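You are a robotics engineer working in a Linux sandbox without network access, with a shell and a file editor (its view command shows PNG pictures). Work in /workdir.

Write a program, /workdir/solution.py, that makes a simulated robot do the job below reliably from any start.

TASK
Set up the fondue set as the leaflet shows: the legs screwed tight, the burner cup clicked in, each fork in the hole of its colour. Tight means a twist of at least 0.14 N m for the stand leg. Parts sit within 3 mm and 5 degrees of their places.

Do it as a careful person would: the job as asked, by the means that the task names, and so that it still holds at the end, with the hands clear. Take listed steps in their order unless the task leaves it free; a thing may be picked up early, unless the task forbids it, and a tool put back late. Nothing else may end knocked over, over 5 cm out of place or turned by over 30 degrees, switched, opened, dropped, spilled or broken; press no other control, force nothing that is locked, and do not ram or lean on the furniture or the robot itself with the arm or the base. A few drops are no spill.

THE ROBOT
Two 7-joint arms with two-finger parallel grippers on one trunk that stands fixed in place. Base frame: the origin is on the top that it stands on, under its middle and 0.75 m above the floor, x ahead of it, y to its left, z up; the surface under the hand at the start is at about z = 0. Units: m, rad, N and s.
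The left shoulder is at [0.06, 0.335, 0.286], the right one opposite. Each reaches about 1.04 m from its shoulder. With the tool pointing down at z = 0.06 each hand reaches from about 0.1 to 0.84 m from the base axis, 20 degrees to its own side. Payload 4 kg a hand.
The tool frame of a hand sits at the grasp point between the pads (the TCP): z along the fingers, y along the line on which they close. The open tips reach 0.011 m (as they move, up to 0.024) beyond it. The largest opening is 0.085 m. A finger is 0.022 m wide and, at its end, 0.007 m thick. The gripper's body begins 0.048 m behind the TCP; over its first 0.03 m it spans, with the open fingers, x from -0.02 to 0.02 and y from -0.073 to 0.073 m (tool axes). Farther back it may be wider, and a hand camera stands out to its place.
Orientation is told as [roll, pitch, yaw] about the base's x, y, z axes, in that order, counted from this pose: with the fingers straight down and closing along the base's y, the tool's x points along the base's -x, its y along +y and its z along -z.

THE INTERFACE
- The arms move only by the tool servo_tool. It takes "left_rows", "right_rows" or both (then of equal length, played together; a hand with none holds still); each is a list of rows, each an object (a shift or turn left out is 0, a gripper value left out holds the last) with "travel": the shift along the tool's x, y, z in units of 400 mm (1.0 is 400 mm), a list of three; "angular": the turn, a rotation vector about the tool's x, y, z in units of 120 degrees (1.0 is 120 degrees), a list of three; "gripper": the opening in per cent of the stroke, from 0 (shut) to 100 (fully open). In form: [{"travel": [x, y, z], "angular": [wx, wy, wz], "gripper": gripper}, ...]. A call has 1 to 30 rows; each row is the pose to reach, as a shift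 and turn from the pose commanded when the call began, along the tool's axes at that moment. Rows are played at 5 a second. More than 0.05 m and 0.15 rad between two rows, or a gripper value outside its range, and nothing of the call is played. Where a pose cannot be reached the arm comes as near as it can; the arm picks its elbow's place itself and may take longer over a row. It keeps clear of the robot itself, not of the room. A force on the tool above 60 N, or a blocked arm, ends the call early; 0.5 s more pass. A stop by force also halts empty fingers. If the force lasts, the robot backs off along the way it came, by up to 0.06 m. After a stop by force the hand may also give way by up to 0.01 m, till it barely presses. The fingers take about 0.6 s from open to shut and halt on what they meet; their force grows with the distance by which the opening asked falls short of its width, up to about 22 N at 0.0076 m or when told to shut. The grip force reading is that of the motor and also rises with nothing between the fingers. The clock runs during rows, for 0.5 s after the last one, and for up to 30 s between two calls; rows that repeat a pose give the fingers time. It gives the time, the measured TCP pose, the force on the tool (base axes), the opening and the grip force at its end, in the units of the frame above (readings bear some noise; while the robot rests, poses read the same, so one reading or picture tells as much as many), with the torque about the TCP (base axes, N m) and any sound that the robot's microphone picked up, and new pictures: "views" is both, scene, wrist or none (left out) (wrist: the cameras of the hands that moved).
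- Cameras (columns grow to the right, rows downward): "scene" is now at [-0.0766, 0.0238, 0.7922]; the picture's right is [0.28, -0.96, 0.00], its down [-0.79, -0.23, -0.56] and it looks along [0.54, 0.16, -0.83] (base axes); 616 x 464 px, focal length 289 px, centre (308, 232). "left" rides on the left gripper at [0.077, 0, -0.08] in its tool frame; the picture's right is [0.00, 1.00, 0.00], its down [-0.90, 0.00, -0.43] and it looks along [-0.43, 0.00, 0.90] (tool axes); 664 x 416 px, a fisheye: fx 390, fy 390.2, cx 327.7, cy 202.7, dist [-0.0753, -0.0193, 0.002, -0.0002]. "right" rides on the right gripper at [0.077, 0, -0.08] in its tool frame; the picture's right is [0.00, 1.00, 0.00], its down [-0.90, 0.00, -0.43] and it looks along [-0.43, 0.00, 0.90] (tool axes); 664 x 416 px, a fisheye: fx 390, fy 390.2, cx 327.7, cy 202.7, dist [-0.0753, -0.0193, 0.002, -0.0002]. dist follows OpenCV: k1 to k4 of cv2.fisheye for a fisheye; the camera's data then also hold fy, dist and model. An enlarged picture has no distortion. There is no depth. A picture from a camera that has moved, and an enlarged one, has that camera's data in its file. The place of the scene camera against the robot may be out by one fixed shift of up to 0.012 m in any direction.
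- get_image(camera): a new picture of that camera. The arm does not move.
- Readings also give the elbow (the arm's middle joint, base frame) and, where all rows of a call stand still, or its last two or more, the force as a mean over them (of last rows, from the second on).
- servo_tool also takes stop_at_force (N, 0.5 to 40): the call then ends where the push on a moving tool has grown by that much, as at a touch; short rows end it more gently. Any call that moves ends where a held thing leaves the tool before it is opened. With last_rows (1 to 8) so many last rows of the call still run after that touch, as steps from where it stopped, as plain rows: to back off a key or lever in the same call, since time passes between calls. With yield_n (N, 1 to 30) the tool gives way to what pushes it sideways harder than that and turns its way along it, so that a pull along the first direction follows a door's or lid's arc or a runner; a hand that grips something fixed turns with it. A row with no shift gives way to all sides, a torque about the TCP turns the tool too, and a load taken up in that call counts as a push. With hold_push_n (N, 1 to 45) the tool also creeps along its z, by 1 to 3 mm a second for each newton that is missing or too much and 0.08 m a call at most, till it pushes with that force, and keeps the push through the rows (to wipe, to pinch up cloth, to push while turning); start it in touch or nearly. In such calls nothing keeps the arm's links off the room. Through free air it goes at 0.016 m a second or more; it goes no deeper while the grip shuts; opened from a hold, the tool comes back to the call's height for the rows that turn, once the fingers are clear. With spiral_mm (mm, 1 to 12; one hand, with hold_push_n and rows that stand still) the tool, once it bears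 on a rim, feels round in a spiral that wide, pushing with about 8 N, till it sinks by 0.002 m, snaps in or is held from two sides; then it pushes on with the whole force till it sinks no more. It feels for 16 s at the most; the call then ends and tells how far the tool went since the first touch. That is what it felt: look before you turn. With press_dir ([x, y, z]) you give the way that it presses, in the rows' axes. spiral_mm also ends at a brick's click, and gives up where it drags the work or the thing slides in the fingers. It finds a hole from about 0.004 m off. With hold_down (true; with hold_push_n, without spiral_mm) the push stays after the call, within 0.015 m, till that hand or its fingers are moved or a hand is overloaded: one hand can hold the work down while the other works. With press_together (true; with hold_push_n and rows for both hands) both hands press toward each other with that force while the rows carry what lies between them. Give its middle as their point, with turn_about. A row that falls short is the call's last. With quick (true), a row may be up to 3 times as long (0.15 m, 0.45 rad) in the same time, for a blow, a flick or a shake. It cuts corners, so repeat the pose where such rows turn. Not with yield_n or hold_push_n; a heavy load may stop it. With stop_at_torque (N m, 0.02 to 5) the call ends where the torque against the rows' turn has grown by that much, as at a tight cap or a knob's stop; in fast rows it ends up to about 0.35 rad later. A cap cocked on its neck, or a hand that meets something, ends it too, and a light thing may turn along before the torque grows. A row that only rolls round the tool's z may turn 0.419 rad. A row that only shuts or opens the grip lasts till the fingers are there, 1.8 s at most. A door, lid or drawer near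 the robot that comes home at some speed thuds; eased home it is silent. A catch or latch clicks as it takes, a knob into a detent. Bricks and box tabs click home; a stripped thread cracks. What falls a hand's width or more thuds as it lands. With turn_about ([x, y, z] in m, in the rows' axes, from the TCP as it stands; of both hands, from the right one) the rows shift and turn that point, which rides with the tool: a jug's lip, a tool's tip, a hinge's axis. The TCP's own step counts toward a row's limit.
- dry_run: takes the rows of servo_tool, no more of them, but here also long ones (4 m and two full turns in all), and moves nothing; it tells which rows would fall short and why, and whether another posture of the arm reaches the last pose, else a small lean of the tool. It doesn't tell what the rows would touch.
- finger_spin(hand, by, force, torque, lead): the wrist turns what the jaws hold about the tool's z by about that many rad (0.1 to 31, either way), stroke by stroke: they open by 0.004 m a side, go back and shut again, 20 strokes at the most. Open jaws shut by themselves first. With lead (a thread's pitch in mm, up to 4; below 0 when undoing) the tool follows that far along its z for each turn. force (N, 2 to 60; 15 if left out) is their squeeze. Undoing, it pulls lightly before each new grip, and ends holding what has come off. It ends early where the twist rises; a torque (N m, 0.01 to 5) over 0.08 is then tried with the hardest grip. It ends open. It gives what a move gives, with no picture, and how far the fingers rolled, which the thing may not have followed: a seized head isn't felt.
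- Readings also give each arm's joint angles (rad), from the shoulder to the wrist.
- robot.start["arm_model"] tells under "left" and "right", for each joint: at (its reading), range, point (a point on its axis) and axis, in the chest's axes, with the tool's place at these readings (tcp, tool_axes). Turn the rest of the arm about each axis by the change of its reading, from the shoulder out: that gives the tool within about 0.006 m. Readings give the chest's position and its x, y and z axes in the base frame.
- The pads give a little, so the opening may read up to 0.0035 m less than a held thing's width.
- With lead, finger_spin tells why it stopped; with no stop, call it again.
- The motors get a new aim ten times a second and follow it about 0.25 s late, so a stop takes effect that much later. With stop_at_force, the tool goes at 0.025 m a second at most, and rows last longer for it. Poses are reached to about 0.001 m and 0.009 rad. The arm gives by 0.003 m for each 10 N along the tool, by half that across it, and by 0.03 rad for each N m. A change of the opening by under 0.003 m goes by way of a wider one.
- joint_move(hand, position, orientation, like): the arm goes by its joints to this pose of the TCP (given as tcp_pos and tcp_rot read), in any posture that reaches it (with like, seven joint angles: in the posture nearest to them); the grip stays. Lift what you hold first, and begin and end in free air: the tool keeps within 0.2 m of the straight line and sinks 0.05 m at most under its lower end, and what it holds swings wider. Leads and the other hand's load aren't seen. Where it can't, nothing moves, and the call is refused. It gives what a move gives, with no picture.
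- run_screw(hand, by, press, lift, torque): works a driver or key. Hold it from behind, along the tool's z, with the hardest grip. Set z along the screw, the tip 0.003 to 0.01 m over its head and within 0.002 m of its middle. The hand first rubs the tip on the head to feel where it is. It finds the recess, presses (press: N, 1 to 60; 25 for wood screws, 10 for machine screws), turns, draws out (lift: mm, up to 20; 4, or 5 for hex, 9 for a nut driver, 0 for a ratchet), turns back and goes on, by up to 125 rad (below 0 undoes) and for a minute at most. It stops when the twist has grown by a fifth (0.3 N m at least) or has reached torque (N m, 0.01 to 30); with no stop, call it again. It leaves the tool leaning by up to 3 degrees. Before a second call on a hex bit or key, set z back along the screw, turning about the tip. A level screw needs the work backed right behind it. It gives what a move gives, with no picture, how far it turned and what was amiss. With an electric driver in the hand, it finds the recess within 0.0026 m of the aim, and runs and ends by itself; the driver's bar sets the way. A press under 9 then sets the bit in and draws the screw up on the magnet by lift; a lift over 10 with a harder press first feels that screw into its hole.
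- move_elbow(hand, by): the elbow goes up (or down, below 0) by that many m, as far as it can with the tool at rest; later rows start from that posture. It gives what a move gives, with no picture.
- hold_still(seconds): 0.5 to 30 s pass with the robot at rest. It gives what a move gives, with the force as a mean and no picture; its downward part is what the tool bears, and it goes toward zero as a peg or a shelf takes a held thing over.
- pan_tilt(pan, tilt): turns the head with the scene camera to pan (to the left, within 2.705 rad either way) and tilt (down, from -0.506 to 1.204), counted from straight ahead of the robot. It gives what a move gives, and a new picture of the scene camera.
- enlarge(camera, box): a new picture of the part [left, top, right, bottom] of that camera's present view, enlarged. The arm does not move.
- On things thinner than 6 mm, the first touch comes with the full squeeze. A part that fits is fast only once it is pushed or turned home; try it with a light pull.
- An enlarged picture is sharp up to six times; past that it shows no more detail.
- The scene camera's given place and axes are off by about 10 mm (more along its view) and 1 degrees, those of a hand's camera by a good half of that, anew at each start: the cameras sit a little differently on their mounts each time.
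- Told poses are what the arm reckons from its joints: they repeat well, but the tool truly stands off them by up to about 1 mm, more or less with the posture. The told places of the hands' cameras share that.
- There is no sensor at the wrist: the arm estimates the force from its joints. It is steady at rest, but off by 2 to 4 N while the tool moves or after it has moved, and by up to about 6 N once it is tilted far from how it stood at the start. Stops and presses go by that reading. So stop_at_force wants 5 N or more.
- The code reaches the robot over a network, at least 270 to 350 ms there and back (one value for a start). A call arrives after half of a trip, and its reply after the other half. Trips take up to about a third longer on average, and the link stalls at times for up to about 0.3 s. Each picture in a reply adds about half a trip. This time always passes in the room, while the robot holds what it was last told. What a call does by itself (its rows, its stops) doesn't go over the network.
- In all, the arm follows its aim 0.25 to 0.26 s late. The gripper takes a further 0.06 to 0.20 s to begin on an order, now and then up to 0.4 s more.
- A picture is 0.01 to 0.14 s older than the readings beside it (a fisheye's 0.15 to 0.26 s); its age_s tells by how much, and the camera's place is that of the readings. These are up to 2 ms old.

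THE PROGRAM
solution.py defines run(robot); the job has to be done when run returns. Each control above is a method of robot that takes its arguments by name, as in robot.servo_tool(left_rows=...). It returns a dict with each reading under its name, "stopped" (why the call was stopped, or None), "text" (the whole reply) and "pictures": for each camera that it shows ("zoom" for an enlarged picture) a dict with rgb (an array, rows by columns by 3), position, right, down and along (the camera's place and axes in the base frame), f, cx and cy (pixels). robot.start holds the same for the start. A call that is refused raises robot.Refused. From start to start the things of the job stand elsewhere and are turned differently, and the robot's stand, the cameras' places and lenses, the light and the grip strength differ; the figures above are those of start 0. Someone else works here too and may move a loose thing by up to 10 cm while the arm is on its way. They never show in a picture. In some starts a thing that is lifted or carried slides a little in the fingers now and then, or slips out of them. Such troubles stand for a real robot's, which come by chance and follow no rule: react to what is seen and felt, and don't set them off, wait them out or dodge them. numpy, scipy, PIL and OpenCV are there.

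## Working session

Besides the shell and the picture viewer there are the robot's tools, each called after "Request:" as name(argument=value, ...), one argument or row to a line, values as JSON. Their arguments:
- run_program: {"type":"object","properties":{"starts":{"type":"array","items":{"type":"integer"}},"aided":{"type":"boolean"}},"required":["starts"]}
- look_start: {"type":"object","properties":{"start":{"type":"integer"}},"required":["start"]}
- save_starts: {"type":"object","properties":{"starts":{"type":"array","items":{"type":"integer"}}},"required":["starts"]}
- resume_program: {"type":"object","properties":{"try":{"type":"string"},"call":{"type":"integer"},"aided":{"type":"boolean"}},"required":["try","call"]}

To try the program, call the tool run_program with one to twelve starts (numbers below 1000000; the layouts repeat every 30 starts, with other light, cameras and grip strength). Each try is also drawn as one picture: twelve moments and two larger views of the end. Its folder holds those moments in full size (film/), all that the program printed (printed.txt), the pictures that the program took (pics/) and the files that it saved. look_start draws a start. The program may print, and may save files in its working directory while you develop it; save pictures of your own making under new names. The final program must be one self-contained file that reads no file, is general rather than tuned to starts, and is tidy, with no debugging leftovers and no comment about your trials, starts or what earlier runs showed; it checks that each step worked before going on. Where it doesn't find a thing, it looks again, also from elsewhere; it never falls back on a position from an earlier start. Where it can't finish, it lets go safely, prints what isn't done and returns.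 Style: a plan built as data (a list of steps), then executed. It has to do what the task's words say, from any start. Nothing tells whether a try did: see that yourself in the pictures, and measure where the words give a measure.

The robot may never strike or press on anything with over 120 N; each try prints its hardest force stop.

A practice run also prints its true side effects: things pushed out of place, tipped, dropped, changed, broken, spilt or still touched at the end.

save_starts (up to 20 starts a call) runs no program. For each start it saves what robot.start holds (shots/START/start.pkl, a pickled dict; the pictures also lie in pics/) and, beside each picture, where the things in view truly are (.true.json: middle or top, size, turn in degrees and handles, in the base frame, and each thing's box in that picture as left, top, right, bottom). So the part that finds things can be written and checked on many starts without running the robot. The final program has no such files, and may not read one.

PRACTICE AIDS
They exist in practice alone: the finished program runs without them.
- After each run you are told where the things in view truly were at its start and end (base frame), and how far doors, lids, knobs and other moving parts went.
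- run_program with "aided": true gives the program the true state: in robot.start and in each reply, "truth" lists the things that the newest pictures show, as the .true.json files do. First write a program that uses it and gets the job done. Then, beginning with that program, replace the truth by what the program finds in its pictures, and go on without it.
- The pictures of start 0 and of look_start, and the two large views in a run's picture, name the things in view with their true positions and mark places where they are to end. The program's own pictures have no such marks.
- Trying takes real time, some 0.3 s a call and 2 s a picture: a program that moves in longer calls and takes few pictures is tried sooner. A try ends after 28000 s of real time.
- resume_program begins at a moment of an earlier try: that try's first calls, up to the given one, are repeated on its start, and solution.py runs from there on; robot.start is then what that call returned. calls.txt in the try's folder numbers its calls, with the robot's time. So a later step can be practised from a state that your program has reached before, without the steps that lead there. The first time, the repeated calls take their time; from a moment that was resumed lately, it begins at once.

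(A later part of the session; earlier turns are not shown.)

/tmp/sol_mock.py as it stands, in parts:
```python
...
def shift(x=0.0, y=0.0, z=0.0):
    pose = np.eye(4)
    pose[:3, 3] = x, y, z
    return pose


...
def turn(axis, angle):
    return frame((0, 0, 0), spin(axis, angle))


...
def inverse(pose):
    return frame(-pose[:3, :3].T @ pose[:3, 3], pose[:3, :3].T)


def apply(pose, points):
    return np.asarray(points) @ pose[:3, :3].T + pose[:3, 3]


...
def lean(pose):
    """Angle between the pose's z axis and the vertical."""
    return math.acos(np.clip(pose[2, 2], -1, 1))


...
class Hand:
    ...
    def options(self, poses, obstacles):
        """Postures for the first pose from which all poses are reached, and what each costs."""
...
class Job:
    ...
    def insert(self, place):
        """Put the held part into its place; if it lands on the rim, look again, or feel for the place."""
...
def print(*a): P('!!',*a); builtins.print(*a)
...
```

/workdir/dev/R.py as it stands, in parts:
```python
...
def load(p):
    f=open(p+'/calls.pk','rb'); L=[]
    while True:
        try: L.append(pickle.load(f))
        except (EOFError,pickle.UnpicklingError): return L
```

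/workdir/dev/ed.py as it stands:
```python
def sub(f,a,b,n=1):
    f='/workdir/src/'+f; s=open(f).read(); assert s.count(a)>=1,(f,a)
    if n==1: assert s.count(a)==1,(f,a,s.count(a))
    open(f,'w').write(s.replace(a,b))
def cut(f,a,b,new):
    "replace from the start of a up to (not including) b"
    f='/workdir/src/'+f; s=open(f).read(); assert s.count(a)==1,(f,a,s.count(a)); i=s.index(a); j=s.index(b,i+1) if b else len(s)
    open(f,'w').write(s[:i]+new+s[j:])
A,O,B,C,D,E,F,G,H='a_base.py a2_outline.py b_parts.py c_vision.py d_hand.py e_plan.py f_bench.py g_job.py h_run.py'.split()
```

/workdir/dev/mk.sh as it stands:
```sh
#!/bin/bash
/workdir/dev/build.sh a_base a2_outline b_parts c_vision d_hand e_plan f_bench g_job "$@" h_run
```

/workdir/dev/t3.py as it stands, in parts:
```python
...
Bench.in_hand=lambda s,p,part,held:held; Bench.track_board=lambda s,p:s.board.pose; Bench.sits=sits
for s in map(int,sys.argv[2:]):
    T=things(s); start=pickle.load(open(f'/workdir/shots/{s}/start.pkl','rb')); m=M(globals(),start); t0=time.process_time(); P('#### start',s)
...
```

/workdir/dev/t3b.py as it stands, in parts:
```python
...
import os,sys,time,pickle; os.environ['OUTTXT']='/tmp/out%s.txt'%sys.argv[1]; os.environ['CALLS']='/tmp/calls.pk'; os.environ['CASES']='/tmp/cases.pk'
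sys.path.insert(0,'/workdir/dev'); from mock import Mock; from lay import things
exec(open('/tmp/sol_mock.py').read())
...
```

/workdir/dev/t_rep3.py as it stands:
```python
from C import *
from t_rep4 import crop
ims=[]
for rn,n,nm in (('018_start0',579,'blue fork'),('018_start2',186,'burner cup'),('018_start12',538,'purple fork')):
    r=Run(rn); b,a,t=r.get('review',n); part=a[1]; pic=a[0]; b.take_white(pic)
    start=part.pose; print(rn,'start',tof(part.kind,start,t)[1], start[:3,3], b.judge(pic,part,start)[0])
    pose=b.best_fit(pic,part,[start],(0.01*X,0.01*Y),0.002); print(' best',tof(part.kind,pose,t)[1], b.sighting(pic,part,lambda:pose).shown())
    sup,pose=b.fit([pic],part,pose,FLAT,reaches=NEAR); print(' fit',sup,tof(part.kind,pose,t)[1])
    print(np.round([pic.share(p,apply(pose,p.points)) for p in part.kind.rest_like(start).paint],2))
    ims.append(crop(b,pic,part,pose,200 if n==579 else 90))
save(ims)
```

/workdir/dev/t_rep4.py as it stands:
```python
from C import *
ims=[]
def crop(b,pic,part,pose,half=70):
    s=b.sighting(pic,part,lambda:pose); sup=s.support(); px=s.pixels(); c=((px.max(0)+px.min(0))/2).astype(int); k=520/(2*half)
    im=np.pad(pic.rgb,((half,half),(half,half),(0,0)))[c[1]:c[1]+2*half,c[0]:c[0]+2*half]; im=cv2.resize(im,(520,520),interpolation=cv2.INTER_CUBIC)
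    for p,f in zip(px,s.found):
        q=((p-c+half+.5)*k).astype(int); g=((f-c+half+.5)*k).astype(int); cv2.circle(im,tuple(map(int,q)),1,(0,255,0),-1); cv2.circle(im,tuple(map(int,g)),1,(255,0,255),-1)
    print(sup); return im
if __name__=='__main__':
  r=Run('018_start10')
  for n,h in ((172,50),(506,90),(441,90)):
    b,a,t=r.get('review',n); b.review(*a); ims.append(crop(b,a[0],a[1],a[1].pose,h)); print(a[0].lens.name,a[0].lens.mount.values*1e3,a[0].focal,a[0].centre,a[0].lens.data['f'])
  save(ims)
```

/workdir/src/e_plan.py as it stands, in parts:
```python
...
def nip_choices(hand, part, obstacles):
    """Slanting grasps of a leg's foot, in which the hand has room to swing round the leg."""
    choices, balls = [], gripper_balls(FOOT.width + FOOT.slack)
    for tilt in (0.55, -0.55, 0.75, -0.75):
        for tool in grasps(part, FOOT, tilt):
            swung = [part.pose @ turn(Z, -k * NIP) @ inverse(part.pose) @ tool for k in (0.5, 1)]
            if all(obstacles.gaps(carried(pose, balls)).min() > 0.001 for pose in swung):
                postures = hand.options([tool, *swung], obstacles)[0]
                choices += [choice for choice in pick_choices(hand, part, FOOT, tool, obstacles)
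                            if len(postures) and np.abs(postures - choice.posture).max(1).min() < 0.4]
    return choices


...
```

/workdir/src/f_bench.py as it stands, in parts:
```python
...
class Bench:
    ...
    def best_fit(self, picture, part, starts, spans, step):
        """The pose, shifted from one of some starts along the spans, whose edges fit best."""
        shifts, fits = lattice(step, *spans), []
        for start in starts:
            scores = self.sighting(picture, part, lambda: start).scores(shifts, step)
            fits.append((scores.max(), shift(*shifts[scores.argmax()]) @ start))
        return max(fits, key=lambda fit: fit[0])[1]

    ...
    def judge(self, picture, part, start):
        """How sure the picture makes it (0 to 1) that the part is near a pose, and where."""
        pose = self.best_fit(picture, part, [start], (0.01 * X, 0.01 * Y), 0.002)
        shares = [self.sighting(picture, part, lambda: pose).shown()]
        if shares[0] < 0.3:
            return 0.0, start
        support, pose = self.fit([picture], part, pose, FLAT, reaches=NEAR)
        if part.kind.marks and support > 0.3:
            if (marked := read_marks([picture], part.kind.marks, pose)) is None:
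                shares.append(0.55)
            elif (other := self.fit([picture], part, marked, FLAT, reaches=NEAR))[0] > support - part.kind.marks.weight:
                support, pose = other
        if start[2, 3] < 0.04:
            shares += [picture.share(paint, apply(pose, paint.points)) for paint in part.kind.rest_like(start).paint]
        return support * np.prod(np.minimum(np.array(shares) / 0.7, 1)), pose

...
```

View /tmp/v.png

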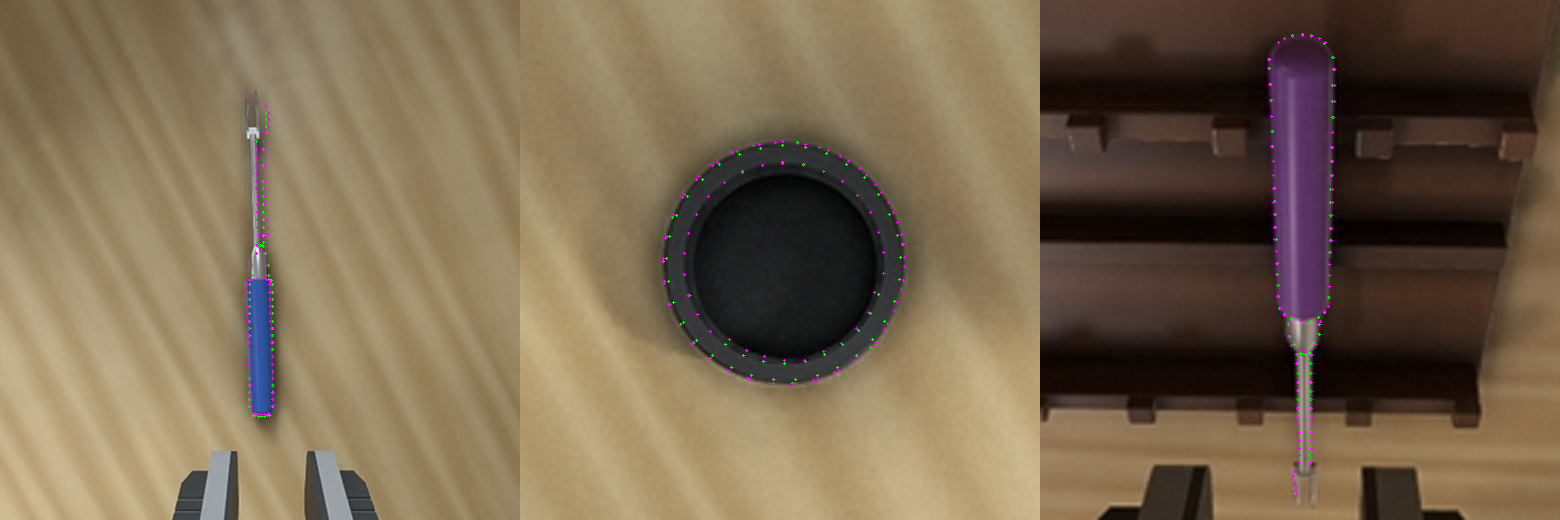

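```bash
cd /workdir/dev; python3 - <<'EOF'
import sys; sys.path.insert(0,'/workdir/dev')
from ed import *
sub(F,'''        pose = self.best_fit(picture, part, [start], (0.01 * X, 0.01 * Y), 0.002)
''','''        middle = shift(*apply(start, [0, 0, part.kind.waist or 0]))
        yaws = (0, -0.025, 0.025, -0.05, 0.05) if lean(start) > 1 else (0,)
        starts = [middle @ turn(Z, yaw) @ inverse(middle) @ start for yaw in yaws]
        pose = self.best_fit(picture, part, starts, (0.01 * X, 0.01 * Y), 0.002)
''')
EOF
python3 t_rep3.py | grep start; pkill -f t3b.py; cat /tmp/mockb.txt | grep -v "   t " | tail -n +23; timeout 500 python3 t_rep2.py 2>&1 | grep -v "sits pot True" | cut -c1-330; ./mk.sh logger; cp -r ../src /tmp/src_024
```

```text
018_start0 start [ 3.54 -2.93  0.5 ] [0.39 0.54 0.01] 0.7604166666666666
018_start2 start [ 0.81 -0.8   0.  ] [ 0.21 -0.41  0.  ] 0.5979381443298969
018_start12 start [ 0.61 -0.47 -0.  ] [ 0.31 -0.41  0.02] 0.5931122448979592
start 20 16: The fondue set is set up.
start 21 16: Setback (tighten the third leg): the left hand fell short by 0.001 m: no stop.
The fondue set is set up.
018_start0 survey 4s [pot 0.91 [ 0.  1. -1.] yaw 0.3]
   review [#299 pot 0.99 [-0.  1. -1.] yaw -0.3 ] [#579 blue fork 0.76 [-0. -1.  0.]  ['blue fork']]
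018_start1 survey 5s [pot 0.97 [ 1.  0. -1.] yaw -0.2]
   review [#307 pot 0.97 [ 0. -0. -1.] yaw 0.4 ]
018_start2 survey 5s [pot 0.99 [ 1.  0. -1.] yaw -0.2]
   review [#186 burner cup 0.60 [ 1. -1.  0.]  ] [#328 pot 0.80 [-1.  0. -1.] yaw -0.2 ]
018_start4 survey 5s [pot 0.92 [-0.  1. -1.] yaw -0.3]
   review
018_start5 survey 6s [first leg 0.68 [ 2. -1. -1.] ] [pot 0.97 [-0.  1. -1.] yaw 0.4]
   review [#305 pot 0.98 [-0.  0. -1.] yaw 0.1 ]
018_start7 survey 3s [pot 0.98 [ 1.  1. -1.] yaw -0.4]
   review [#225 damper 0.87 [-0.  1.  0.]  ['damper']] [#288 pot 0.99 [ 0.  1. -1.] yaw -0.5 ]
018_start8 survey 5s [pot 0.98 [-1. -0. -1.] yaw 1.2]
   review [#292 pot 0.99 [ 0. -0. -1.] yaw 0.3 ] [#359 lid 1.00 [-0.  0. -1.]  ['lid']]
018_start9 survey 4s [pot 1.00 [-0. -1. -1.] yaw 0.2]
   review [#320 pot 0.99 [-0. -0. -1.] yaw -0.1 ] [#325 pot 0.97 [-0.  0. -1.] yaw -0.1 ]
018_start10 survey 6s [pot 0.91 [ 1.  0. -1.] yaw 0.8]
   review [#318 pot 0.93 [ 1.  0. -1.] yaw 0.0 ] [#321 pot 0.92 [ 0.  0. -1.] yaw 0.1 ]
018_start11 survey 5s [pot 0.98 [ 0. -1. -1.] yaw 0.5]
   review [#293 pot 0.99 [ 0. -1. -1.] yaw 0.0 ]
018_start12 survey 4s [pot 0.76 [ 1.  0. -1.] yaw -0.7]
   review [#286 pot 0.95 [ 0. -0. -1.] yaw -0.8 ] [#289 pot 0.92 [ 0.  0. -1.] yaw -0.7 ] [#538 purple fork 0.59 [ 0.  0. -0.]  ] [#541 purple fork 0.78 [ 0.  1. -0.]  ['purple fork']]
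   sits pot False true yaw 59.0 board 0.1 seen 59.2
018_start25 survey 5s [pot 0.98 [-0. -1. -1.] yaw -0.3]
   review [#284 pot 0.91 [-0. -1. -1.] yaw -0.6 ] [#287 pot 0.92 [-0. -0. -1.] yaw -0.4 ] [#290 pot 0.90 [-0. -1. -1.] yaw 0.3 ]
   sits pot False true yaw 79.0 board 0.2 seen 78.6
```

```bash
cd /workdir/dev; export OMP_NUM_THREADS=1 OPENBLAS_NUM_THREADS=1; sed 's/^for s in map/_go=Hand.go\ndef go(self,goal,*a,**k):\n    try: _go(self,goal,*a,**k)\n    except Setback:\n        import traceback; traceback.print_stack(limit=3); builtins.print(self.posture.round(2).tolist(),self.arm.slack(self.posture).round(2).tolist(),apart(self.pose,goal)); raise SystemExit\nHand.go=go\nfor s in map/' t3.py > t3c.py; python3 t3c.py c 14; tail -8 /tmp/outc.txt; python3 - <<'EOF'
import pickle
f=open('/tmp/calls.pk','rb'); pickle.load(f); L=[]
try:
    while True: L.append(pickle.load(f))
except Exception: pass
for n,c,k,r in L[-14:]: print(n,c,[round(x,2) for x in r.get('left_joint angles',[])],r.get('text'))
EOF
```

```text
start 14 16: [1.89, 1.05, 1.08, 1.92, 1.82, -0.44, -2.9] [1.16, 1.15, 1.98, 0.61, 1.23, 1.6, 0.15] (np.float64(0.000751109425515204), np.float64(0.08999915816315535))
   lower #152 short -4.4 F [0.0 0.0 0.0] 
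   grip #153 0.0280 -> 0.0280 30.0 N
== screw down the third leg #156 t 588.9 cpu 7
   cheapest_grasp #156 left cost 0.3 tilt 0.00 cpu 0.2 
== tighten the third leg #169 t 735.4 cpu 8
   cheapest_grasp #169 left cost 1.3 tilt 0.55 cpu 0.2 
   grip #178 0.0000 -> 0.0255 30.0 N
 # 183 servo_tool 768.0 out of reach
170 servo_tool [1.0, 0.7, 0.0, 1.28, 0.0, 1.16, -1.52] 
171 joint_move [1.39, 0.52, 0.0, 1.9, 0.88, 0.66, -1.82] 
172 enlarge [] 
173 servo_tool [1.37, 0.64, 0.07, 1.89, 0.97, 0.53, -1.9] 
174 enlarge [] 
175 servo_tool [1.37, 0.64, 0.07, 1.89, 0.97, 0.53, -1.9] 
176 servo_tool [1.36, 0.78, 0.16, 1.86, 1.07, 0.4, -1.99] 
177 servo_tool [1.36, 0.78, 0.16, 1.86, 1.07, 0.4, -1.99] 
178 servo_tool [1.36, 0.78, 0.16, 1.86, 1.07, 0.4, -1.99] 
179 servo_tool [1.36, 0.78, 0.16, 1.86, 1.07, 0.4, -1.99] 
180 servo_tool [1.8, 1.02, 1.08, 2.05, 1.29, -0.58, -1.97] 
181 servo_tool [1.8, 1.02, 1.08, 2.05, 1.29, -0.58, -1.97] 
182 servo_tool [1.8, 1.02, 1.08, 2.05, 1.29, -0.58, -1.97] 
183 servo_tool [1.89, 1.05, 1.08, 1.92, 1.82, -0.44, -2.9] out of reach  File "<string>", line 2006, in do
  File "<string>", line 1952, in tighten
  File "/workdir/dev/t3c.py", line 40, in go
    import traceback; traceback.print_stack(limit=3); builtins.print(self.posture.round(2).tolist(),self.arm.slack(self.posture).round(2).tolist(),apart(self.pose,goal)); raise SystemExit
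```

```bash
cd /workdir/dev; export OMP_NUM_THREADS=1 OPENBLAS_NUM_THREADS=1; python3 - <<'EOF'
import sys; sys.path.insert(0,'/workdir/dev')
from ed import *
sub(E,'''                postures = hand.options([tool, *swung], obstacles)[0]
''','''                postures = hand.options([tool, *swung], obstacles)[0]
                postures = postures[np.abs(postures[:, 5]) > 0.75]    # with a straight wrist the elbow would swing out
''')
EOF
./mk.sh logger; sed 's/^for s in map/PLAN[:]=PLAN[:10]\nfor s in map/' t3.py > t3c.py; (python3 t3c.py c $(seq 0 14) > /tmp/c1.txt & python3 t3c.py d $(seq 15 29) > /tmp/c2.txt; wait); grep -hv "set up\|   t " /tmp/c1.txt /tmp/c2.txt; grep -hc "set up" /tmp/c1.txt /tmp/c2.txt; grep -h "cheapest_grasp" /tmp/outc.txt /tmp/outd.txt | awk '{print $5,$7}' | sort | uniq -c | sort -k2 -n | tail -8
```

```text
15
15
     11 0.2 0.00
     79 0.3 0.00
      4 1.2 0.55
     73 1.3 0.55
      1 1.4 0.55
     11 1.5 0.55
      1 1.7 0.55
```

Request:
run_program(
  starts=[4,0,12,25,11,13,14,15,16,17,18,19],
  aided=true,
)

```text
start 4: the program ran to its end; ended at 1580 s after 687 calls; force stops 0; side effects: none; picture: runs/024_start4/film.png
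truly, at the start (base frame, m): red fondue fork middle [0.439, -0.429, 0.022], turned -89.0 degrees; yellow fondue fork middle [0.437, -0.333, 0.022], turned -89.0 degrees; green fondue fork middle [0.44, -0.493, 0.022], turned -89.0 degrees; blue fondue fork middle [0.438, -0.397, 0.022], turned -89.0 degrees; white fondue fork middle [0.437, -0.365, 0.022], turned -89.0 degrees; purple fondue fork middle [0.439, -0.461, 0.022], turned -89.0 degrees; fuel tin middle [0.181, -0.569, 0.019], turned 26.0 degrees; burner damper middle [0.255, -0.346, 0.009], turned 74.0 degrees; pot ring middle [0.142, 0.164, 0.008], turned 120.0 degrees; fondue pot middle [0.561, 0.298, 0.031], turned 122.0 degrees; dip crock middle [0.34, 0.37, 0.029], turned -44.0 degrees; fondue lid middle [0.432, -0.607, 0.019], turned -80.0 degrees; stand leg middle [0.255, -0.054, 0.047], turned 90.0 degrees; stand leg middle [0.128, -0.112, 0.047], turned -90.0 degrees; stand leg middle [0.343, 0.091, 0.047], turned -130.0 degrees; burner cup middle [0.236, -0.455, 0.012], turned -34.0 degrees
truly, at the end (base frame, m): red fondue fork middle [0.318, -0.215, 0.115], turned 45.0 degrees; yellow fondue fork middle [0.348, -0.215, 0.115], turned 46.0 degrees; green fondue fork middle [0.38, -0.216, 0.115], turned 29.0 degrees; blue fondue fork middle [0.41, -0.217, 0.115], turned 28.0 degrees; white fondue fork middle [0.441, -0.216, 0.115], turned 29.0 degrees; purple fondue fork middle [0.473, -0.216, 0.115], turned 16.0 degrees; burner damper middle [0.396, -0.062, 0.062], turned 104.0 degrees; pot ring middle [0.388, -0.076, 0.106], turned 150.0 degrees; fondue pot middle [0.386, -0.031, 0.136], turned 109.0 degrees; dip crock middle [0.397, -0.06, 0.149], turned -151.0 degrees; fondue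 lid middle [0.397, -0.06, 0.191], turned -51.0 degrees; stand leg middle [0.36, 0.005, 0.065], turned 101.0 degrees; stand leg middle [0.358, -0.125, 0.065], turned -46.0 degrees; stand leg middle [0.472, -0.062, 0.065], turned -153.0 degrees; burner cup middle [0.397, -0.061, 0.03], turned -20.0 degrees
Setback (put the purple fork into its hole): the board is not where it was.
The fondue set is set up.

start 0: the program ran to its end; ended at 1508 s after 647 calls; force stops 0; side effects: none; picture: runs/024_start0/film.png
truly, at the start (base frame, m): red fondue fork middle [0.408, -0.187, 0.022], turned -91.0 degrees; yellow fondue fork middle [0.41, -0.091, 0.022], turned -91.0 degrees; green fondue fork middle [0.408, -0.251, 0.022], turned -91.0 degrees; blue fondue fork middle [0.409, -0.155, 0.022], turned -91.0 degrees; white fondue fork middle [0.409, -0.123, 0.022], turned -91.0 degrees; purple fondue fork middle [0.408, -0.219, 0.022], turned -91.0 degrees; fuel tin middle [0.202, -0.28, 0.019], turned -106.0 degrees; burner damper middle [0.325, -0.333, 0.009], turned 170.0 degrees; pot ring middle [0.224, 0.389, 0.008], turned -107.0 degrees; fondue pot middle [0.448, 0.371, 0.031], turned 86.0 degrees; dip crock middle [0.203, 0.604, 0.029], turned -19.0 degrees; fondue lid middle [0.463, -0.372, 0.019], turned -114.0 degrees; stand leg middle [0.113, 0.142, 0.047], turned 44.0 degrees; stand leg middle [0.219, 0.053, 0.047], turned -103.0 degrees; stand leg middle [0.255, -0.129, 0.047], turned -86.0 degrees; burner cup middle [0.135, 0.069, 0.012], turned 46.0 degrees
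truly, at the end (base frame, m): red fondue fork middle [0.317, -0.014, 0.115], turned 46.0 degrees; yellow fondue fork middle [0.348, -0.015, 0.115], turned 27.0 degrees; green fondue fork middle [0.38, -0.014, 0.115], turned 32.0 degrees; blue fondue fork middle [0.41, -0.014, 0.115], turned 31.0 degrees; white fondue fork middle [0.44, -0.014, 0.115], turned 29.0 degrees; purple fondue fork middle [0.471, -0.015, 0.115], turned 9.0 degrees; fuel tin middle [0.394, 0.141, 0.041], turned -60.0 degrees; burner damper middle [0.395, 0.141, 0.062], turned 170.0 degrees; pot ring middle [0.412, 0.14, 0.106], turned -90.0 degrees; fondue pot middle [0.384, 0.17, 0.136], turned 110.0 degrees; dip crock middle [0.394, 0.14, 0.149], turned 175.0 degrees; fondue lid middle [0.395, 0.14, 0.191], turned -114.0 degrees; stand leg middle [0.357, 0.076, 0.065], turned 29.0 degrees; stand leg middle [0.357, 0.205, 0.065], turned -87.0 degrees; stand leg middle [0.469, 0.141, 0.065], turned -63.0 degrees; burner cup middle [0.394, 0.141, 0.03], turned 46.0 degrees
The fondue set is set up.

start 12: the program ran to its end; ended at 1474 s after 667 calls; force stops 0; side effects: none; picture: runs/024_start12/film.png
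truly, at the start (base frame, m): red fondue fork middle [0.402, -0.381, 0.022], turned -90.0 degrees; yellow fondue fork middle [0.402, -0.285, 0.022], turned -90.0 degrees; green fondue fork middle [0.402, -0.445, 0.022], turned -90.0 degrees; blue fondue fork middle [0.402, -0.349, 0.022], turned -90.0 degrees; white fondue fork middle [0.402, -0.317, 0.022], turned -90.0 degrees; purple fondue fork middle [0.402, -0.413, 0.022], turned -90.0 degrees; fuel tin middle [0.072, -0.219, 0.019], turned -116.0 degrees; burner damper middle [0.551, -0.532, 0.009], turned -173.0 degrees; pot ring middle [0.223, 0.159, 0.008], turned 61.0 degrees; fondue pot middle [0.472, 0.172, 0.031], turned 90.0 degrees; dip crock middle [0.39, 0.401, 0.029], turned -163.0 degrees; fondue lid middle [0.263, -0.565, 0.019], turned -160.0 degrees; stand leg middle [0.214, 0.305, 0.047], turned -42.0 degrees; stand leg middle [0.273, -0.326, 0.047], turned -77.0 degrees; stand leg middle [0.227, -0.121, 0.047], turned 179.0 degrees; burner cup middle [0.231, -0.211, 0.012], turned -177.0 degrees
truly, at the end (base frame, m): red fondue fork middle [0.317, -0.213, 0.115], turned 44.0 degrees; yellow fondue fork middle [0.348, -0.214, 0.115], turned 13.0 degrees; green fondue fork middle [0.378, -0.215, 0.115], turned 32.0 degrees; blue fondue fork middle [0.409, -0.215, 0.115], turned 31.0 degrees; white fondue fork middle [0.441, -0.214, 0.115], turned -8.0 degrees; purple fondue fork middle [0.471, -0.214, 0.115], turned 16.0 degrees; burner damper middle [0.394, -0.059, 0.062], turned -69.0 degrees; pot ring middle [0.385, -0.043, 0.106], turned 30.0 degrees; fondue pot middle [0.385, -0.029, 0.136], turned 110.0 degrees; dip crock middle [0.394, -0.06, 0.149], turned 75.0 degrees;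 fondue lid middle [0.395, -0.059, 0.191], turned -100.0 degrees; stand leg middle [0.357, 0.006, 0.065], turned -72.0 degrees; stand leg middle [0.357, -0.124, 0.065], turned -92.0 degrees; stand leg middle [0.469, -0.059, 0.065], turned -153.0 degrees; burner cup middle [0.394, -0.059, 0.03], turned 168.0 degrees
Setback (put the white fork into its hole): the board is not where it was.
The fondue set is set up.

start 25: the program ran to its end; ended at 1562 s after 726 calls; force stops 0; side effects: none; picture: runs/024_start25/film.png
truly, at the start (base frame, m): red fondue fork middle [0.42, -0.337, 0.022], turned -88.0 degrees; yellow fondue fork middle [0.416, -0.242, 0.022], turned -88.0 degrees; green fondue fork middle [0.423, -0.401, 0.022], turned -88.0 degrees; blue fondue fork middle [0.419, -0.306, 0.022], turned -88.0 degrees; white fondue fork middle [0.417, -0.274, 0.022], turned -88.0 degrees; purple fondue fork middle [0.421, -0.369, 0.022], turned -88.0 degrees; fuel tin middle [0.17, -0.07, 0.019], turned 55.0 degrees; burner damper middle [0.259, -0.368, 0.009], turned 144.0 degrees; pot ring middle [0.319, 0.24, 0.008], turned 95.0 degrees; fondue pot middle [0.472, 0.204, 0.031], turned 89.0 degrees; dip crock middle [0.463, 0.412, 0.029], turned 71.0 degrees; fondue lid middle [0.464, -0.541, 0.019], turned 128.0 degrees; stand leg middle [0.247, -0.085, 0.047], turned -40.0 degrees; stand leg middle [0.134, -0.228, 0.047], turned -37.0 degrees; stand leg middle [0.154, 0.105, 0.047], turned 73.0 degrees; burner cup middle [0.264, -0.282, 0.012], turned 91.0 degrees
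truly, at the end (base frame, m): red fondue fork middle [0.316, -0.165, 0.115], turned 44.0 degrees; yellow fondue fork middle [0.347, -0.166, 0.115], turned 12.0 degrees; green fondue fork middle [0.379, -0.165, 0.115], turned 29.0 degrees; blue fondue fork middle [0.409, -0.165, 0.115], turned 31.0 degrees; white fondue fork middle [0.439, -0.165, 0.115], turned 14.0 degrees; purple fondue fork middle [0.471, -0.165, 0.115], turned 17.0 degrees; fuel tin middle [0.392, -0.01, 0.041], turned 86.0 degrees; burner damper middle [0.393, -0.01, 0.062], turned 174.0 degrees; pot ring middle [0.384, 0.005, 0.106], turned 31.0 degrees; fondue pot middle [0.382, 0.019, 0.136], turned 111.0 degrees; dip crock middle [0.393, -0.011, 0.149], turned 72.0 degrees; fondue lid middle [0.393, -0.01, 0.191], turned -172.0 degrees; stand leg middle [0.468, -0.01, 0.065], turned -25.0 degrees; stand leg middle [0.356, -0.075, 0.065], turned -22.0 degrees; stand leg middle [0.355, 0.055, 0.065], turned 29.0 degrees; burner cup middle [0.393, -0.01, 0.03], turned 152.0 degrees
Setback (tighten the first leg): the first leg did not come tight.
Setback (tighten the first leg): the first leg did not come tight.
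The fondue set is set up.

start 11: the program ran to its end; ended at 1472 s after 645 calls; force stops 0; side effects: none; picture: runs/024_start11/film.png
truly, at the start (base frame, m): red fondue fork middle [0.433, -0.376, 0.022], turned -115.0 degrees; yellow fondue fork middle [0.473, -0.289, 0.022], turned -115.0 degrees; green fondue fork middle [0.406, -0.434, 0.022], turned -115.0 degrees; blue fondue fork middle [0.446, -0.347, 0.022], turned -115.0 degrees; white fondue fork middle [0.46, -0.318, 0.022], turned -115.0 degrees; purple fondue fork middle [0.419, -0.405, 0.022], turned -115.0 degrees; fuel tin middle [0.252, -0.372, 0.019], turned -120.0 degrees; burner damper middle [0.13, -0.503, 0.009], turned -44.0 degrees; pot ring middle [0.293, 0.221, 0.008], turned -88.0 degrees; fondue pot middle [0.448, 0.205, 0.031], turned 84.0 degrees; dip crock middle [0.478, 0.415, 0.029], turned -7.0 degrees; fondue lid middle [0.39, -0.572, 0.019], turned -176.0 degrees; stand leg middle [0.075, 0.189, 0.047], turned 4.0 degrees; stand leg middle [0.242, -0.22, 0.047], turned 164.0 degrees; stand leg middle [0.236, 0.028, 0.047], turned -71.0 degrees; burner cup middle [0.21, -0.073, 0.012], turned 97.0 degrees
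truly, at the end (base frame, m): red fondue fork middle [0.317, -0.165, 0.115], turned 47.0 degrees; yellow fondue fork middle [0.348, -0.165, 0.115], turned 31.0 degrees; green fondue fork middle [0.379, -0.165, 0.115], turned 29.0 degrees; blue fondue fork middle [0.41, -0.165, 0.115], turned 31.0 degrees; white fondue fork middle [0.441, -0.164, 0.115], turned 14.0 degrees; purple fondue fork middle [0.472, -0.163, 0.115], turned 16.0 degrees; fuel tin middle [0.393, -0.009, 0.041], turned -105.0 degrees; pot ring middle [0.412, -0.009, 0.106], turned -89.0 degrees; fondue pot middle [0.382, 0.021, 0.136], turned 110.0 degrees; dip crock middle [0.393, -0.009, 0.149], turned -111.0 degrees; fondue lid middle [0.393, -0.009, 0.191], turned -41.0 degrees; stand leg middle [0.356, -0.075, 0.065], turned -41.0 degrees; stand leg middle [0.468, -0.009, 0.065], turned -166.0 degrees; stand leg middle [0.355, 0.055, 0.065], turned -41.0 degrees; burner cup middle [0.393, -0.009, 0.03], turned 119.0 degrees
The fondue set is set up.

start 13: the program ran to its end; ended at 1590 s after 715 calls; force stops 0; side effects: none; picture: runs/024_start13/film.png
truly, at the start (base frame, m): red fondue fork middle [0.334, -0.285, 0.022], turned -97.0 degrees; yellow fondue fork middle [0.345, -0.189, 0.022], turned -97.0 degrees; green fondue fork middle [0.326, -0.348, 0.022], turned -97.0 degrees; blue fondue fork middle [0.338, -0.253, 0.022], turned -97.0 degrees; white fondue fork middle [0.342, -0.221, 0.022], turned -97.0 degrees; purple fondue fork middle [0.33, -0.316, 0.022], turned -97.0 degrees; fuel tin middle [0.122, -0.047, 0.019], turned 150.0 degrees; burner damper middle [0.506, -0.329, 0.009], turned 41.0 degrees; pot ring middle [0.266,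 0.263, 0.008], turned -106.0 degrees; fondue pot middle [0.472, 0.272, 0.031], turned 92.0 degrees; dip crock middle [0.192, 0.445, 0.029], turned 97.0 degrees; fondue lid middle [0.211, -0.485, 0.019], turned 166.0 degrees; stand leg middle [0.181, -0.192, 0.047], turned 101.0 degrees; stand leg middle [0.251, 0.06, 0.047], turned -52.0 degrees; stand leg middle [0.138, 0.127, 0.047], turned 177.0 degrees; burner cup middle [0.175, -0.306, 0.012], turned -175.0 degrees
truly, at the end (base frame, m): red fondue fork middle [0.318, -0.116, 0.115], turned 32.0 degrees; yellow fondue fork middle [0.348, -0.116, 0.115], turned 28.0 degrees; green fondue fork middle [0.379, -0.115, 0.115], turned 31.0 degrees; blue fondue fork middle [0.41, -0.115, 0.115], turned 30.0 degrees; white fondue fork middle [0.442, -0.115, 0.115], turned 29.0 degrees; purple fondue fork middle [0.473, -0.115, 0.115], turned 9.0 degrees; fuel tin middle [0.395, 0.04, 0.041], turned -166.0 degrees; burner damper middle [0.396, 0.04, 0.062], turned 101.0 degrees; pot ring middle [0.413, 0.04, 0.106], turned -90.0 degrees; fondue pot middle [0.385, 0.07, 0.136], turned 110.0 degrees; dip crock middle [0.395, 0.039, 0.149], turned 112.0 degrees; fondue lid middle [0.395, 0.04, 0.191], turned -13.0 degrees; stand leg middle [0.47, 0.04, 0.065], turned 176.0 degrees; stand leg middle [0.357, 0.105, 0.065], turned -36.0 degrees; stand leg middle [0.357, -0.025, 0.065], turned 117.0 degrees; burner cup middle [0.395, 0.04, 0.03], turned 140.0 degrees
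Setback (tighten the third leg): the third leg did not come tight.
The fondue set is set up.

start 14: the program ran to its end; ended at 1439 s after 664 calls; force stops 0; side effects: none; picture: runs/024_start14/film.png
truly, at the start (base frame, m): red fondue fork middle [0.455, -0.418, 0.022], turned -91.0 degrees; yellow fondue fork middle [0.457, -0.322, 0.022], turned -91.0 degrees; green fondue fork middle [0.454, -0.482, 0.022], turned -91.0 degrees; blue fondue fork middle [0.455, -0.386, 0.022], turned -91.0 degrees; white fondue fork middle [0.456, -0.354, 0.022], turned -91.0 degrees; purple fondue fork middle [0.454, -0.45, 0.022], turned -91.0 degrees; fuel tin middle [0.157, -0.128, 0.019], turned 165.0 degrees; burner damper middle [0.175, -0.338, 0.009], turned -60.0 degrees; pot ring middle [0.169, 0.115, 0.008], turned 103.0 degrees; fondue pot middle [0.395, 0.198, 0.031], turned -167.0 degrees; dip crock middle [0.361, 0.364, 0.029], turned -174.0 degrees; fondue lid middle [0.541, -0.593, 0.019], turned 165.0 degrees; stand leg middle [0.241, -0.15, 0.047], turned 145.0 degrees; stand leg middle [0.249, -0.06, 0.047], turned 160.0 degrees; stand leg middle [0.145, -0.249, 0.047], turned 138.0 degrees; burner cup middle [0.286, -0.511, 0.012], turned 157.0 degrees
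truly, at the end (base frame, m): red fondue fork middle [0.317, -0.216, 0.115], turned 48.0 degrees; yellow fondue fork middle [0.349, -0.216, 0.115], turned 29.0 degrees; green fondue fork middle [0.379, -0.216, 0.115], turned 32.0 degrees; blue fondue fork middle [0.41, -0.216, 0.115], turned 32.0 degrees; white fondue fork middle [0.441, -0.215, 0.115], turned 15.0 degrees; purple fondue fork middle [0.472, -0.215, 0.115], turned 15.0 degrees; fuel tin middle [0.394, -0.06, 0.041], turned -179.0 degrees; burner damper middle [0.394, -0.059, 0.062], turned -75.0 degrees; pot ring middle [0.385, -0.044, 0.106], turned 30.0 degrees; fondue pot middle [0.383, -0.03, 0.136], turned 110.0 degrees; dip crock middle [0.394, -0.06, 0.149], turned 82.0 degrees; fondue lid middle [0.395, -0.059, 0.191], turned 180.0 degrees; stand leg middle [0.469, -0.06, 0.065], turned 160.0 degrees; stand leg middle [0.356, 0.005, 0.065], turned -170.0 degrees; stand leg middle [0.357, -0.125, 0.065], turned 153.0 degrees; burner cup middle [0.394, -0.06, 0.03], turned -129.0 degrees
The fondue set is set up.

start 15: the program ran to its end; ended at 1501 s after 649 calls; force stops 0; side effects: none; picture: runs/024_start15/film.png
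truly, at the start (base frame, m): red fondue fork middle [0.426, -0.291, 0.022], turned -90.0 degrees; yellow fondue fork middle [0.426, -0.195, 0.022], turned -90.0 degrees; green fondue fork middle [0.426, -0.355, 0.022], turned -90.0 degrees; blue fondue fork middle [0.426, -0.259, 0.022], turned -90.0 degrees; white fondue fork middle [0.426, -0.227, 0.022], turned -90.0 degrees; purple fondue fork middle [0.426, -0.323, 0.022], turned -90.0 degrees; fuel tin middle [0.12, -0.098, 0.019], turned -35.0 degrees; burner damper middle [0.179, -0.27, 0.009], turned 13.0 degrees; pot ring middle [0.298, 0.253, 0.008], turned 85.0 degrees; fondue pot middle [0.457, 0.267, 0.031], turned 84.0 degrees; dip crock middle [0.24, 0.478, 0.029], turned -172.0 degrees; fondue lid middle [0.38, -0.488, 0.019], turned 142.0 degrees; stand leg middle [0.225, -0.063, 0.047], turned 146.0 degrees; stand leg middle [0.195, 0.111, 0.047], turned -33.0 degrees; stand leg middle [0.125, 0.194, 0.047], turned -98.0 degrees; burner cup middle [0.264, -0.201, 0.012], turned -155.0 degrees
truly, at the end (base frame, m): red fondue fork middle [0.319, -0.115, 0.115], turned 31.0 degrees; yellow fondue fork middle [0.349, -0.115, 0.115], turned 15.0 degrees; green fondue fork middle [0.38, -0.115, 0.115], turned 31.0 degrees; blue fondue fork middle [0.411, -0.114, 0.115], turned 31.0 degrees; white fondue fork middle [0.442, -0.113, 0.115], turned 16.0 degrees; purple fondue fork middle [0.473, -0.113, 0.115], turned 17.0 degrees; fuel tin middle [0.396, 0.042, 0.041], turned -20.0 degrees; burner damper middle [0.395, 0.042, 0.062], turned 12.0 degrees; pot ring middle [0.387, 0.057, 0.106], turned 30.0 degrees; fondue pot middle [0.384, 0.071, 0.136], turned 111.0 degrees; dip crock middle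 [0.396, 0.041, 0.149], turned 37.0 degrees; fondue lid middle [0.396, 0.041, 0.191], turned -174.0 degrees; stand leg middle [0.471, 0.041, 0.065], turned 160.0 degrees; stand leg middle [0.358, 0.106, 0.065], turned -63.0 degrees; stand leg middle [0.358, -0.024, 0.065], turned -144.0 degrees; burner cup middle [0.396, 0.041, 0.03], turned -170.0 degrees
The fondue set is set up.

start 16: the program ran to its end; ended at 1495 s after 655 calls; force stops 0; side effects: none; picture: runs/024_start16/film.png
truly, at the start (base frame, m): red fondue fork middle [0.377, -0.241, 0.022], turned -90.0 degrees; yellow fondue fork middle [0.377, -0.145, 0.022], turned -90.0 degrees; green fondue fork middle [0.377, -0.305, 0.022], turned -90.0 degrees; blue fondue fork middle [0.377, -0.209, 0.022], turned -90.0 degrees; white fondue fork middle [0.377, -0.177, 0.022], turned -90.0 degrees; purple fondue fork middle [0.377, -0.273, 0.022], turned -90.0 degrees; fuel tin middle [0.178, -0.2, 0.019], turned 154.0 degrees; burner damper middle [0.164, -0.027, 0.009], turned 42.0 degrees; pot ring middle [0.257, 0.354, 0.008], turned 91.0 degrees; fondue pot middle [0.41, 0.324, 0.031], turned 84.0 degrees; dip crock middle [0.165, 0.517, 0.029], turned 90.0 degrees; fondue lid middle [0.191, -0.4, 0.019], turned -7.0 degrees; stand leg middle [0.164, 0.215, 0.047], turned 95.0 degrees; stand leg middle [0.145, 0.071, 0.047], turned -157.0 degrees; stand leg middle [0.043, 0.223, 0.047], turned -159.0 degrees; burner cup middle [0.317, -0.414, 0.012], turned -81.0 degrees
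truly, at the end (base frame, m): red fondue fork middle [0.267, -0.066, 0.115], turned 31.0 degrees; yellow fondue fork middle [0.299, -0.065, 0.115], turned 29.0 degrees; green fondue fork middle [0.329, -0.066, 0.115], turned 31.0 degrees; blue fondue fork middle [0.36, -0.065, 0.115], turned 31.0 degrees; white fondue fork middle [0.39, -0.065, 0.115], turned 29.0 degrees; purple fondue fork middle [0.421, -0.066, 0.115], turned 13.0 degrees; fuel tin middle [0.344, 0.09, 0.041], turned -176.0 degrees; burner damper middle [0.345, 0.091, 0.062], turned 57.0 degrees; pot ring middle [0.336, 0.105, 0.106], turned 30.0 degrees; fondue pot middle [0.334, 0.12, 0.136], turned 110.0 degrees; dip crock middle [0.344, 0.09, 0.149], turned 91.0 degrees; fondue lid middle [0.344, 0.089, 0.191], turned -7.0 degrees; stand leg middle [0.307, 0.155, 0.065], turned 64.0 degrees; stand leg middle [0.419, 0.09, 0.065], turned -157.0 degrees; stand leg middle [0.307, 0.025, 0.065], turned -99.0 degrees; burner cup middle [0.344, 0.09, 0.03], turned -82.0 degrees
The fondue set is set up.

start 17: the program ran to its end; ended at 1397 s after 624 calls; force stops 0; side effects: none; picture: runs/024_start17/film.png
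truly, at the start (base frame, m): red fondue fork middle [0.398, -0.427, 0.022], turned -77.0 degrees; yellow fondue fork middle [0.376, -0.333, 0.022], turned -77.0 degrees; green fondue fork middle [0.413, -0.489, 0.022], turned -77.0 degrees; blue fondue fork middle [0.391, -0.395, 0.022], turned -77.0 degrees; white fondue fork middle [0.384, -0.364, 0.022], turned -77.0 degrees; purple fondue fork middle [0.406, -0.458, 0.022], turned -77.0 degrees; fuel tin middle [0.238, -0.512, 0.019], turned -36.0 degrees; burner damper middle [0.424, -0.614, 0.009], turned 138.0 degrees; pot ring middle [0.276, 0.151, 0.008], turned 82.0 degrees; fondue pot middle [0.516, 0.257, 0.031], turned 148.0 degrees; dip crock middle [0.225, 0.331, 0.029], turned -103.0 degrees; fondue lid middle [0.094, -0.454, 0.019], turned 8.0 degrees; stand leg middle [0.096, 0.002, 0.047], turned -142.0 degrees; stand leg middle [0.254, 0.01, 0.047], turned -91.0 degrees; stand leg middle [0.223, -0.178, 0.047], turned -151.0 degrees; burner cup middle [0.128, -0.233, 0.012], turned -179.0 degrees
truly, at the end (base frame, m): red fondue fork middle [0.317, -0.216, 0.115], turned 46.0 degrees; yellow fondue fork middle [0.347, -0.215, 0.115], turned 44.0 degrees; green fondue fork middle [0.378, -0.215, 0.115], turned 31.0 degrees; blue fondue fork middle [0.409, -0.215, 0.115], turned 28.0 degrees; white fondue fork middle [0.44, -0.215, 0.115], turned 14.0 degrees; purple fondue fork middle [0.471, -0.214, 0.115], turned 17.0 degrees; fuel tin middle [0.393, -0.06, 0.041], turned -21.0 degrees; burner damper middle [0.393, -0.061, 0.062], turned 153.0 degrees; pot ring middle [0.385, -0.044, 0.106], turned 30.0 degrees; fondue pot middle [0.383, -0.03, 0.136], turned 108.0 degrees; dip crock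 middle [0.393, -0.06, 0.149], turned -102.0 degrees; fondue lid middle [0.392, -0.06, 0.191], turned -22.0 degrees; stand leg middle [0.356, -0.125, 0.065], turned -82.0 degrees; stand leg middle [0.356, 0.005, 0.065], turned -91.0 degrees; stand leg middle [0.468, -0.06, 0.065], turned -136.0 degrees; burner cup middle [0.393, -0.06, 0.03], turned -164.0 degrees
The fondue set is set up.

start 18: the program ran to its end; ended at 1603 s after 723 calls; force stops 0; side effects: none; picture: runs/024_start18/film.png
truly, at the start (base frame, m): red fondue fork middle [0.398, -0.233, 0.022], turned -91.0 degrees; yellow fondue fork middle [0.4, -0.137, 0.022], turned -91.0 degrees; green fondue fork middle [0.397, -0.297, 0.022], turned -91.0 degrees; blue fondue fork middle [0.399, -0.201, 0.022], turned -91.0 degrees; white fondue fork middle [0.399, -0.169, 0.022], turned -91.0 degrees; purple fondue fork middle [0.398, -0.265, 0.022], turned -91.0 degrees; fuel tin middle [0.383, -0.443, 0.019], turned 166.0 degrees; burner damper middle [0.517, -0.384, 0.009], turned 135.0 degrees; pot ring middle [0.267, 0.351, 0.008], turned 130.0 degrees; fondue pot middle [0.484, 0.466, 0.031], turned 6.0 degrees; dip crock middle [0.285, 0.55, 0.029], turned 95.0 degrees; fondue lid middle [0.194, -0.429, 0.019], turned 144.0 degrees; stand leg middle [0.246, -0.061, 0.047], turned 136.0 degrees; stand leg middle [0.204, 0.057, 0.047], turned 125.0 degrees; stand leg middle [0.188, -0.024, 0.047], turned 67.0 degrees; burner cup middle [0.226, -0.176, 0.012], turned -111.0 degrees
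truly, at the end (base frame, m): red fondue fork middle [0.317, -0.064, 0.115], turned 46.0 degrees; yellow fondue fork middle [0.348, -0.064, 0.115], turned 30.0 degrees; green fondue fork middle [0.379, -0.065, 0.115], turned 31.0 degrees; blue fondue fork middle [0.41, -0.065, 0.115], turned 29.0 degrees; white fondue fork middle [0.44, -0.064, 0.115], turned 18.0 degrees; purple fondue fork middle [0.471, -0.064, 0.115], turned 17.0 degrees; fuel tin middle [0.394, 0.091, 0.041], turned -149.0 degrees; burner damper middle [0.394, 0.091, 0.062], turned -135.0 degrees; pot ring middle [0.383, 0.075, 0.106], turned 150.0 degrees; fondue pot middle [0.383, 0.121, 0.136], turned 108.0 degrees; dip crock middle [0.393, 0.09, 0.149], turned -54.0 degrees; fondue lid middle [0.393, 0.091, 0.191], turned 129.0 degrees; stand leg middle [0.356, 0.026, 0.065], turned 167.0 degrees; stand leg middle [0.356, 0.156, 0.065], turned -176.0 degrees; stand leg middle [0.468, 0.091, 0.065], turned 142.0 degrees; burner cup middle [0.393, 0.091, 0.03], turned -49.0 degrees
Setback (tighten the first leg): the first leg did not come tight.
Setback (put the pot on the ring): the pot does not sit in its place.
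The fondue set is set up.

start 19: the program ran to its end; ended at 1508 s after 647 calls; force stops 0; side effects: none; picture: runs/024_start19/film.png
truly, at the start (base frame, m): red fondue fork middle [0.4, -0.27, 0.022], turned -87.0 degrees; yellow fondue fork middle [0.394, -0.174, 0.022], turned -87.0 degrees; green fondue fork middle [0.404, -0.334, 0.022], turned -87.0 degrees; blue fondue fork middle [0.398, -0.238, 0.022], turned -87.0 degrees; white fondue fork middle [0.396, -0.206, 0.022], turned -87.0 degrees; purple fondue fork middle [0.402, -0.302, 0.022], turned -87.0 degrees; fuel tin middle [0.19, -0.084, 0.019], turned -93.0 degrees; burner damper middle [0.455, -0.41, 0.009], turned 71.0 degrees; pot ring middle [0.019, 0.166, 0.008], turned -151.0 degrees; fondue pot middle [0.418, 0.345, 0.031], turned 83.0 degrees; dip crock middle [0.204, 0.499, 0.029], turned -179.0 degrees; fondue lid middle [0.171, -0.467, 0.019], turned -180.0 degrees; stand leg middle [0.219, 0.304, 0.047], turned -38.0 degrees; stand leg middle [0.268, 0.264, 0.047], turned -177.0 degrees; stand leg middle [0.208, 0.361, 0.047], turned 84.0 degrees; burner cup middle [0.167, 0.022, 0.012], turned 7.0 degrees
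truly, at the end (base frame, m): red fondue fork middle [0.268, -0.066, 0.115], turned 30.0 degrees; yellow fondue fork middle [0.298, -0.066, 0.115], turned 31.0 degrees; green fondue fork middle [0.329, -0.066, 0.115], turned 29.0 degrees; blue fondue fork middle [0.361, -0.066, 0.115], turned 32.0 degrees; white fondue fork middle [0.391, -0.066, 0.115], turned 12.0 degrees; purple fondue fork middle [0.422, -0.064, 0.115], turned 13.0 degrees; fuel tin middle [0.345, 0.09, 0.041], turned -78.0 degrees; burner damper middle [0.344, 0.091, 0.062], turned 86.0 degrees; pot ring middle [0.335, 0.073, 0.106], turned 150.0 degrees; fondue pot middle [0.333, 0.119, 0.136], turned 110.0 degrees; dip crock middle [0.344, 0.089, 0.149], turned 151.0 degrees; fondue lid middle [0.344, 0.09, 0.191], turned 166.0 degrees; stand leg middle [0.306, 0.154, 0.065], turned -62.0 degrees; stand leg middle [0.419, 0.09, 0.065], turned 138.0 degrees; stand leg middle [0.307, 0.025, 0.065], turned 159.0 degrees; burner cup middle [0.344, 0.09, 0.03], turned -38.0 degrees
The fondue set is set up.
```

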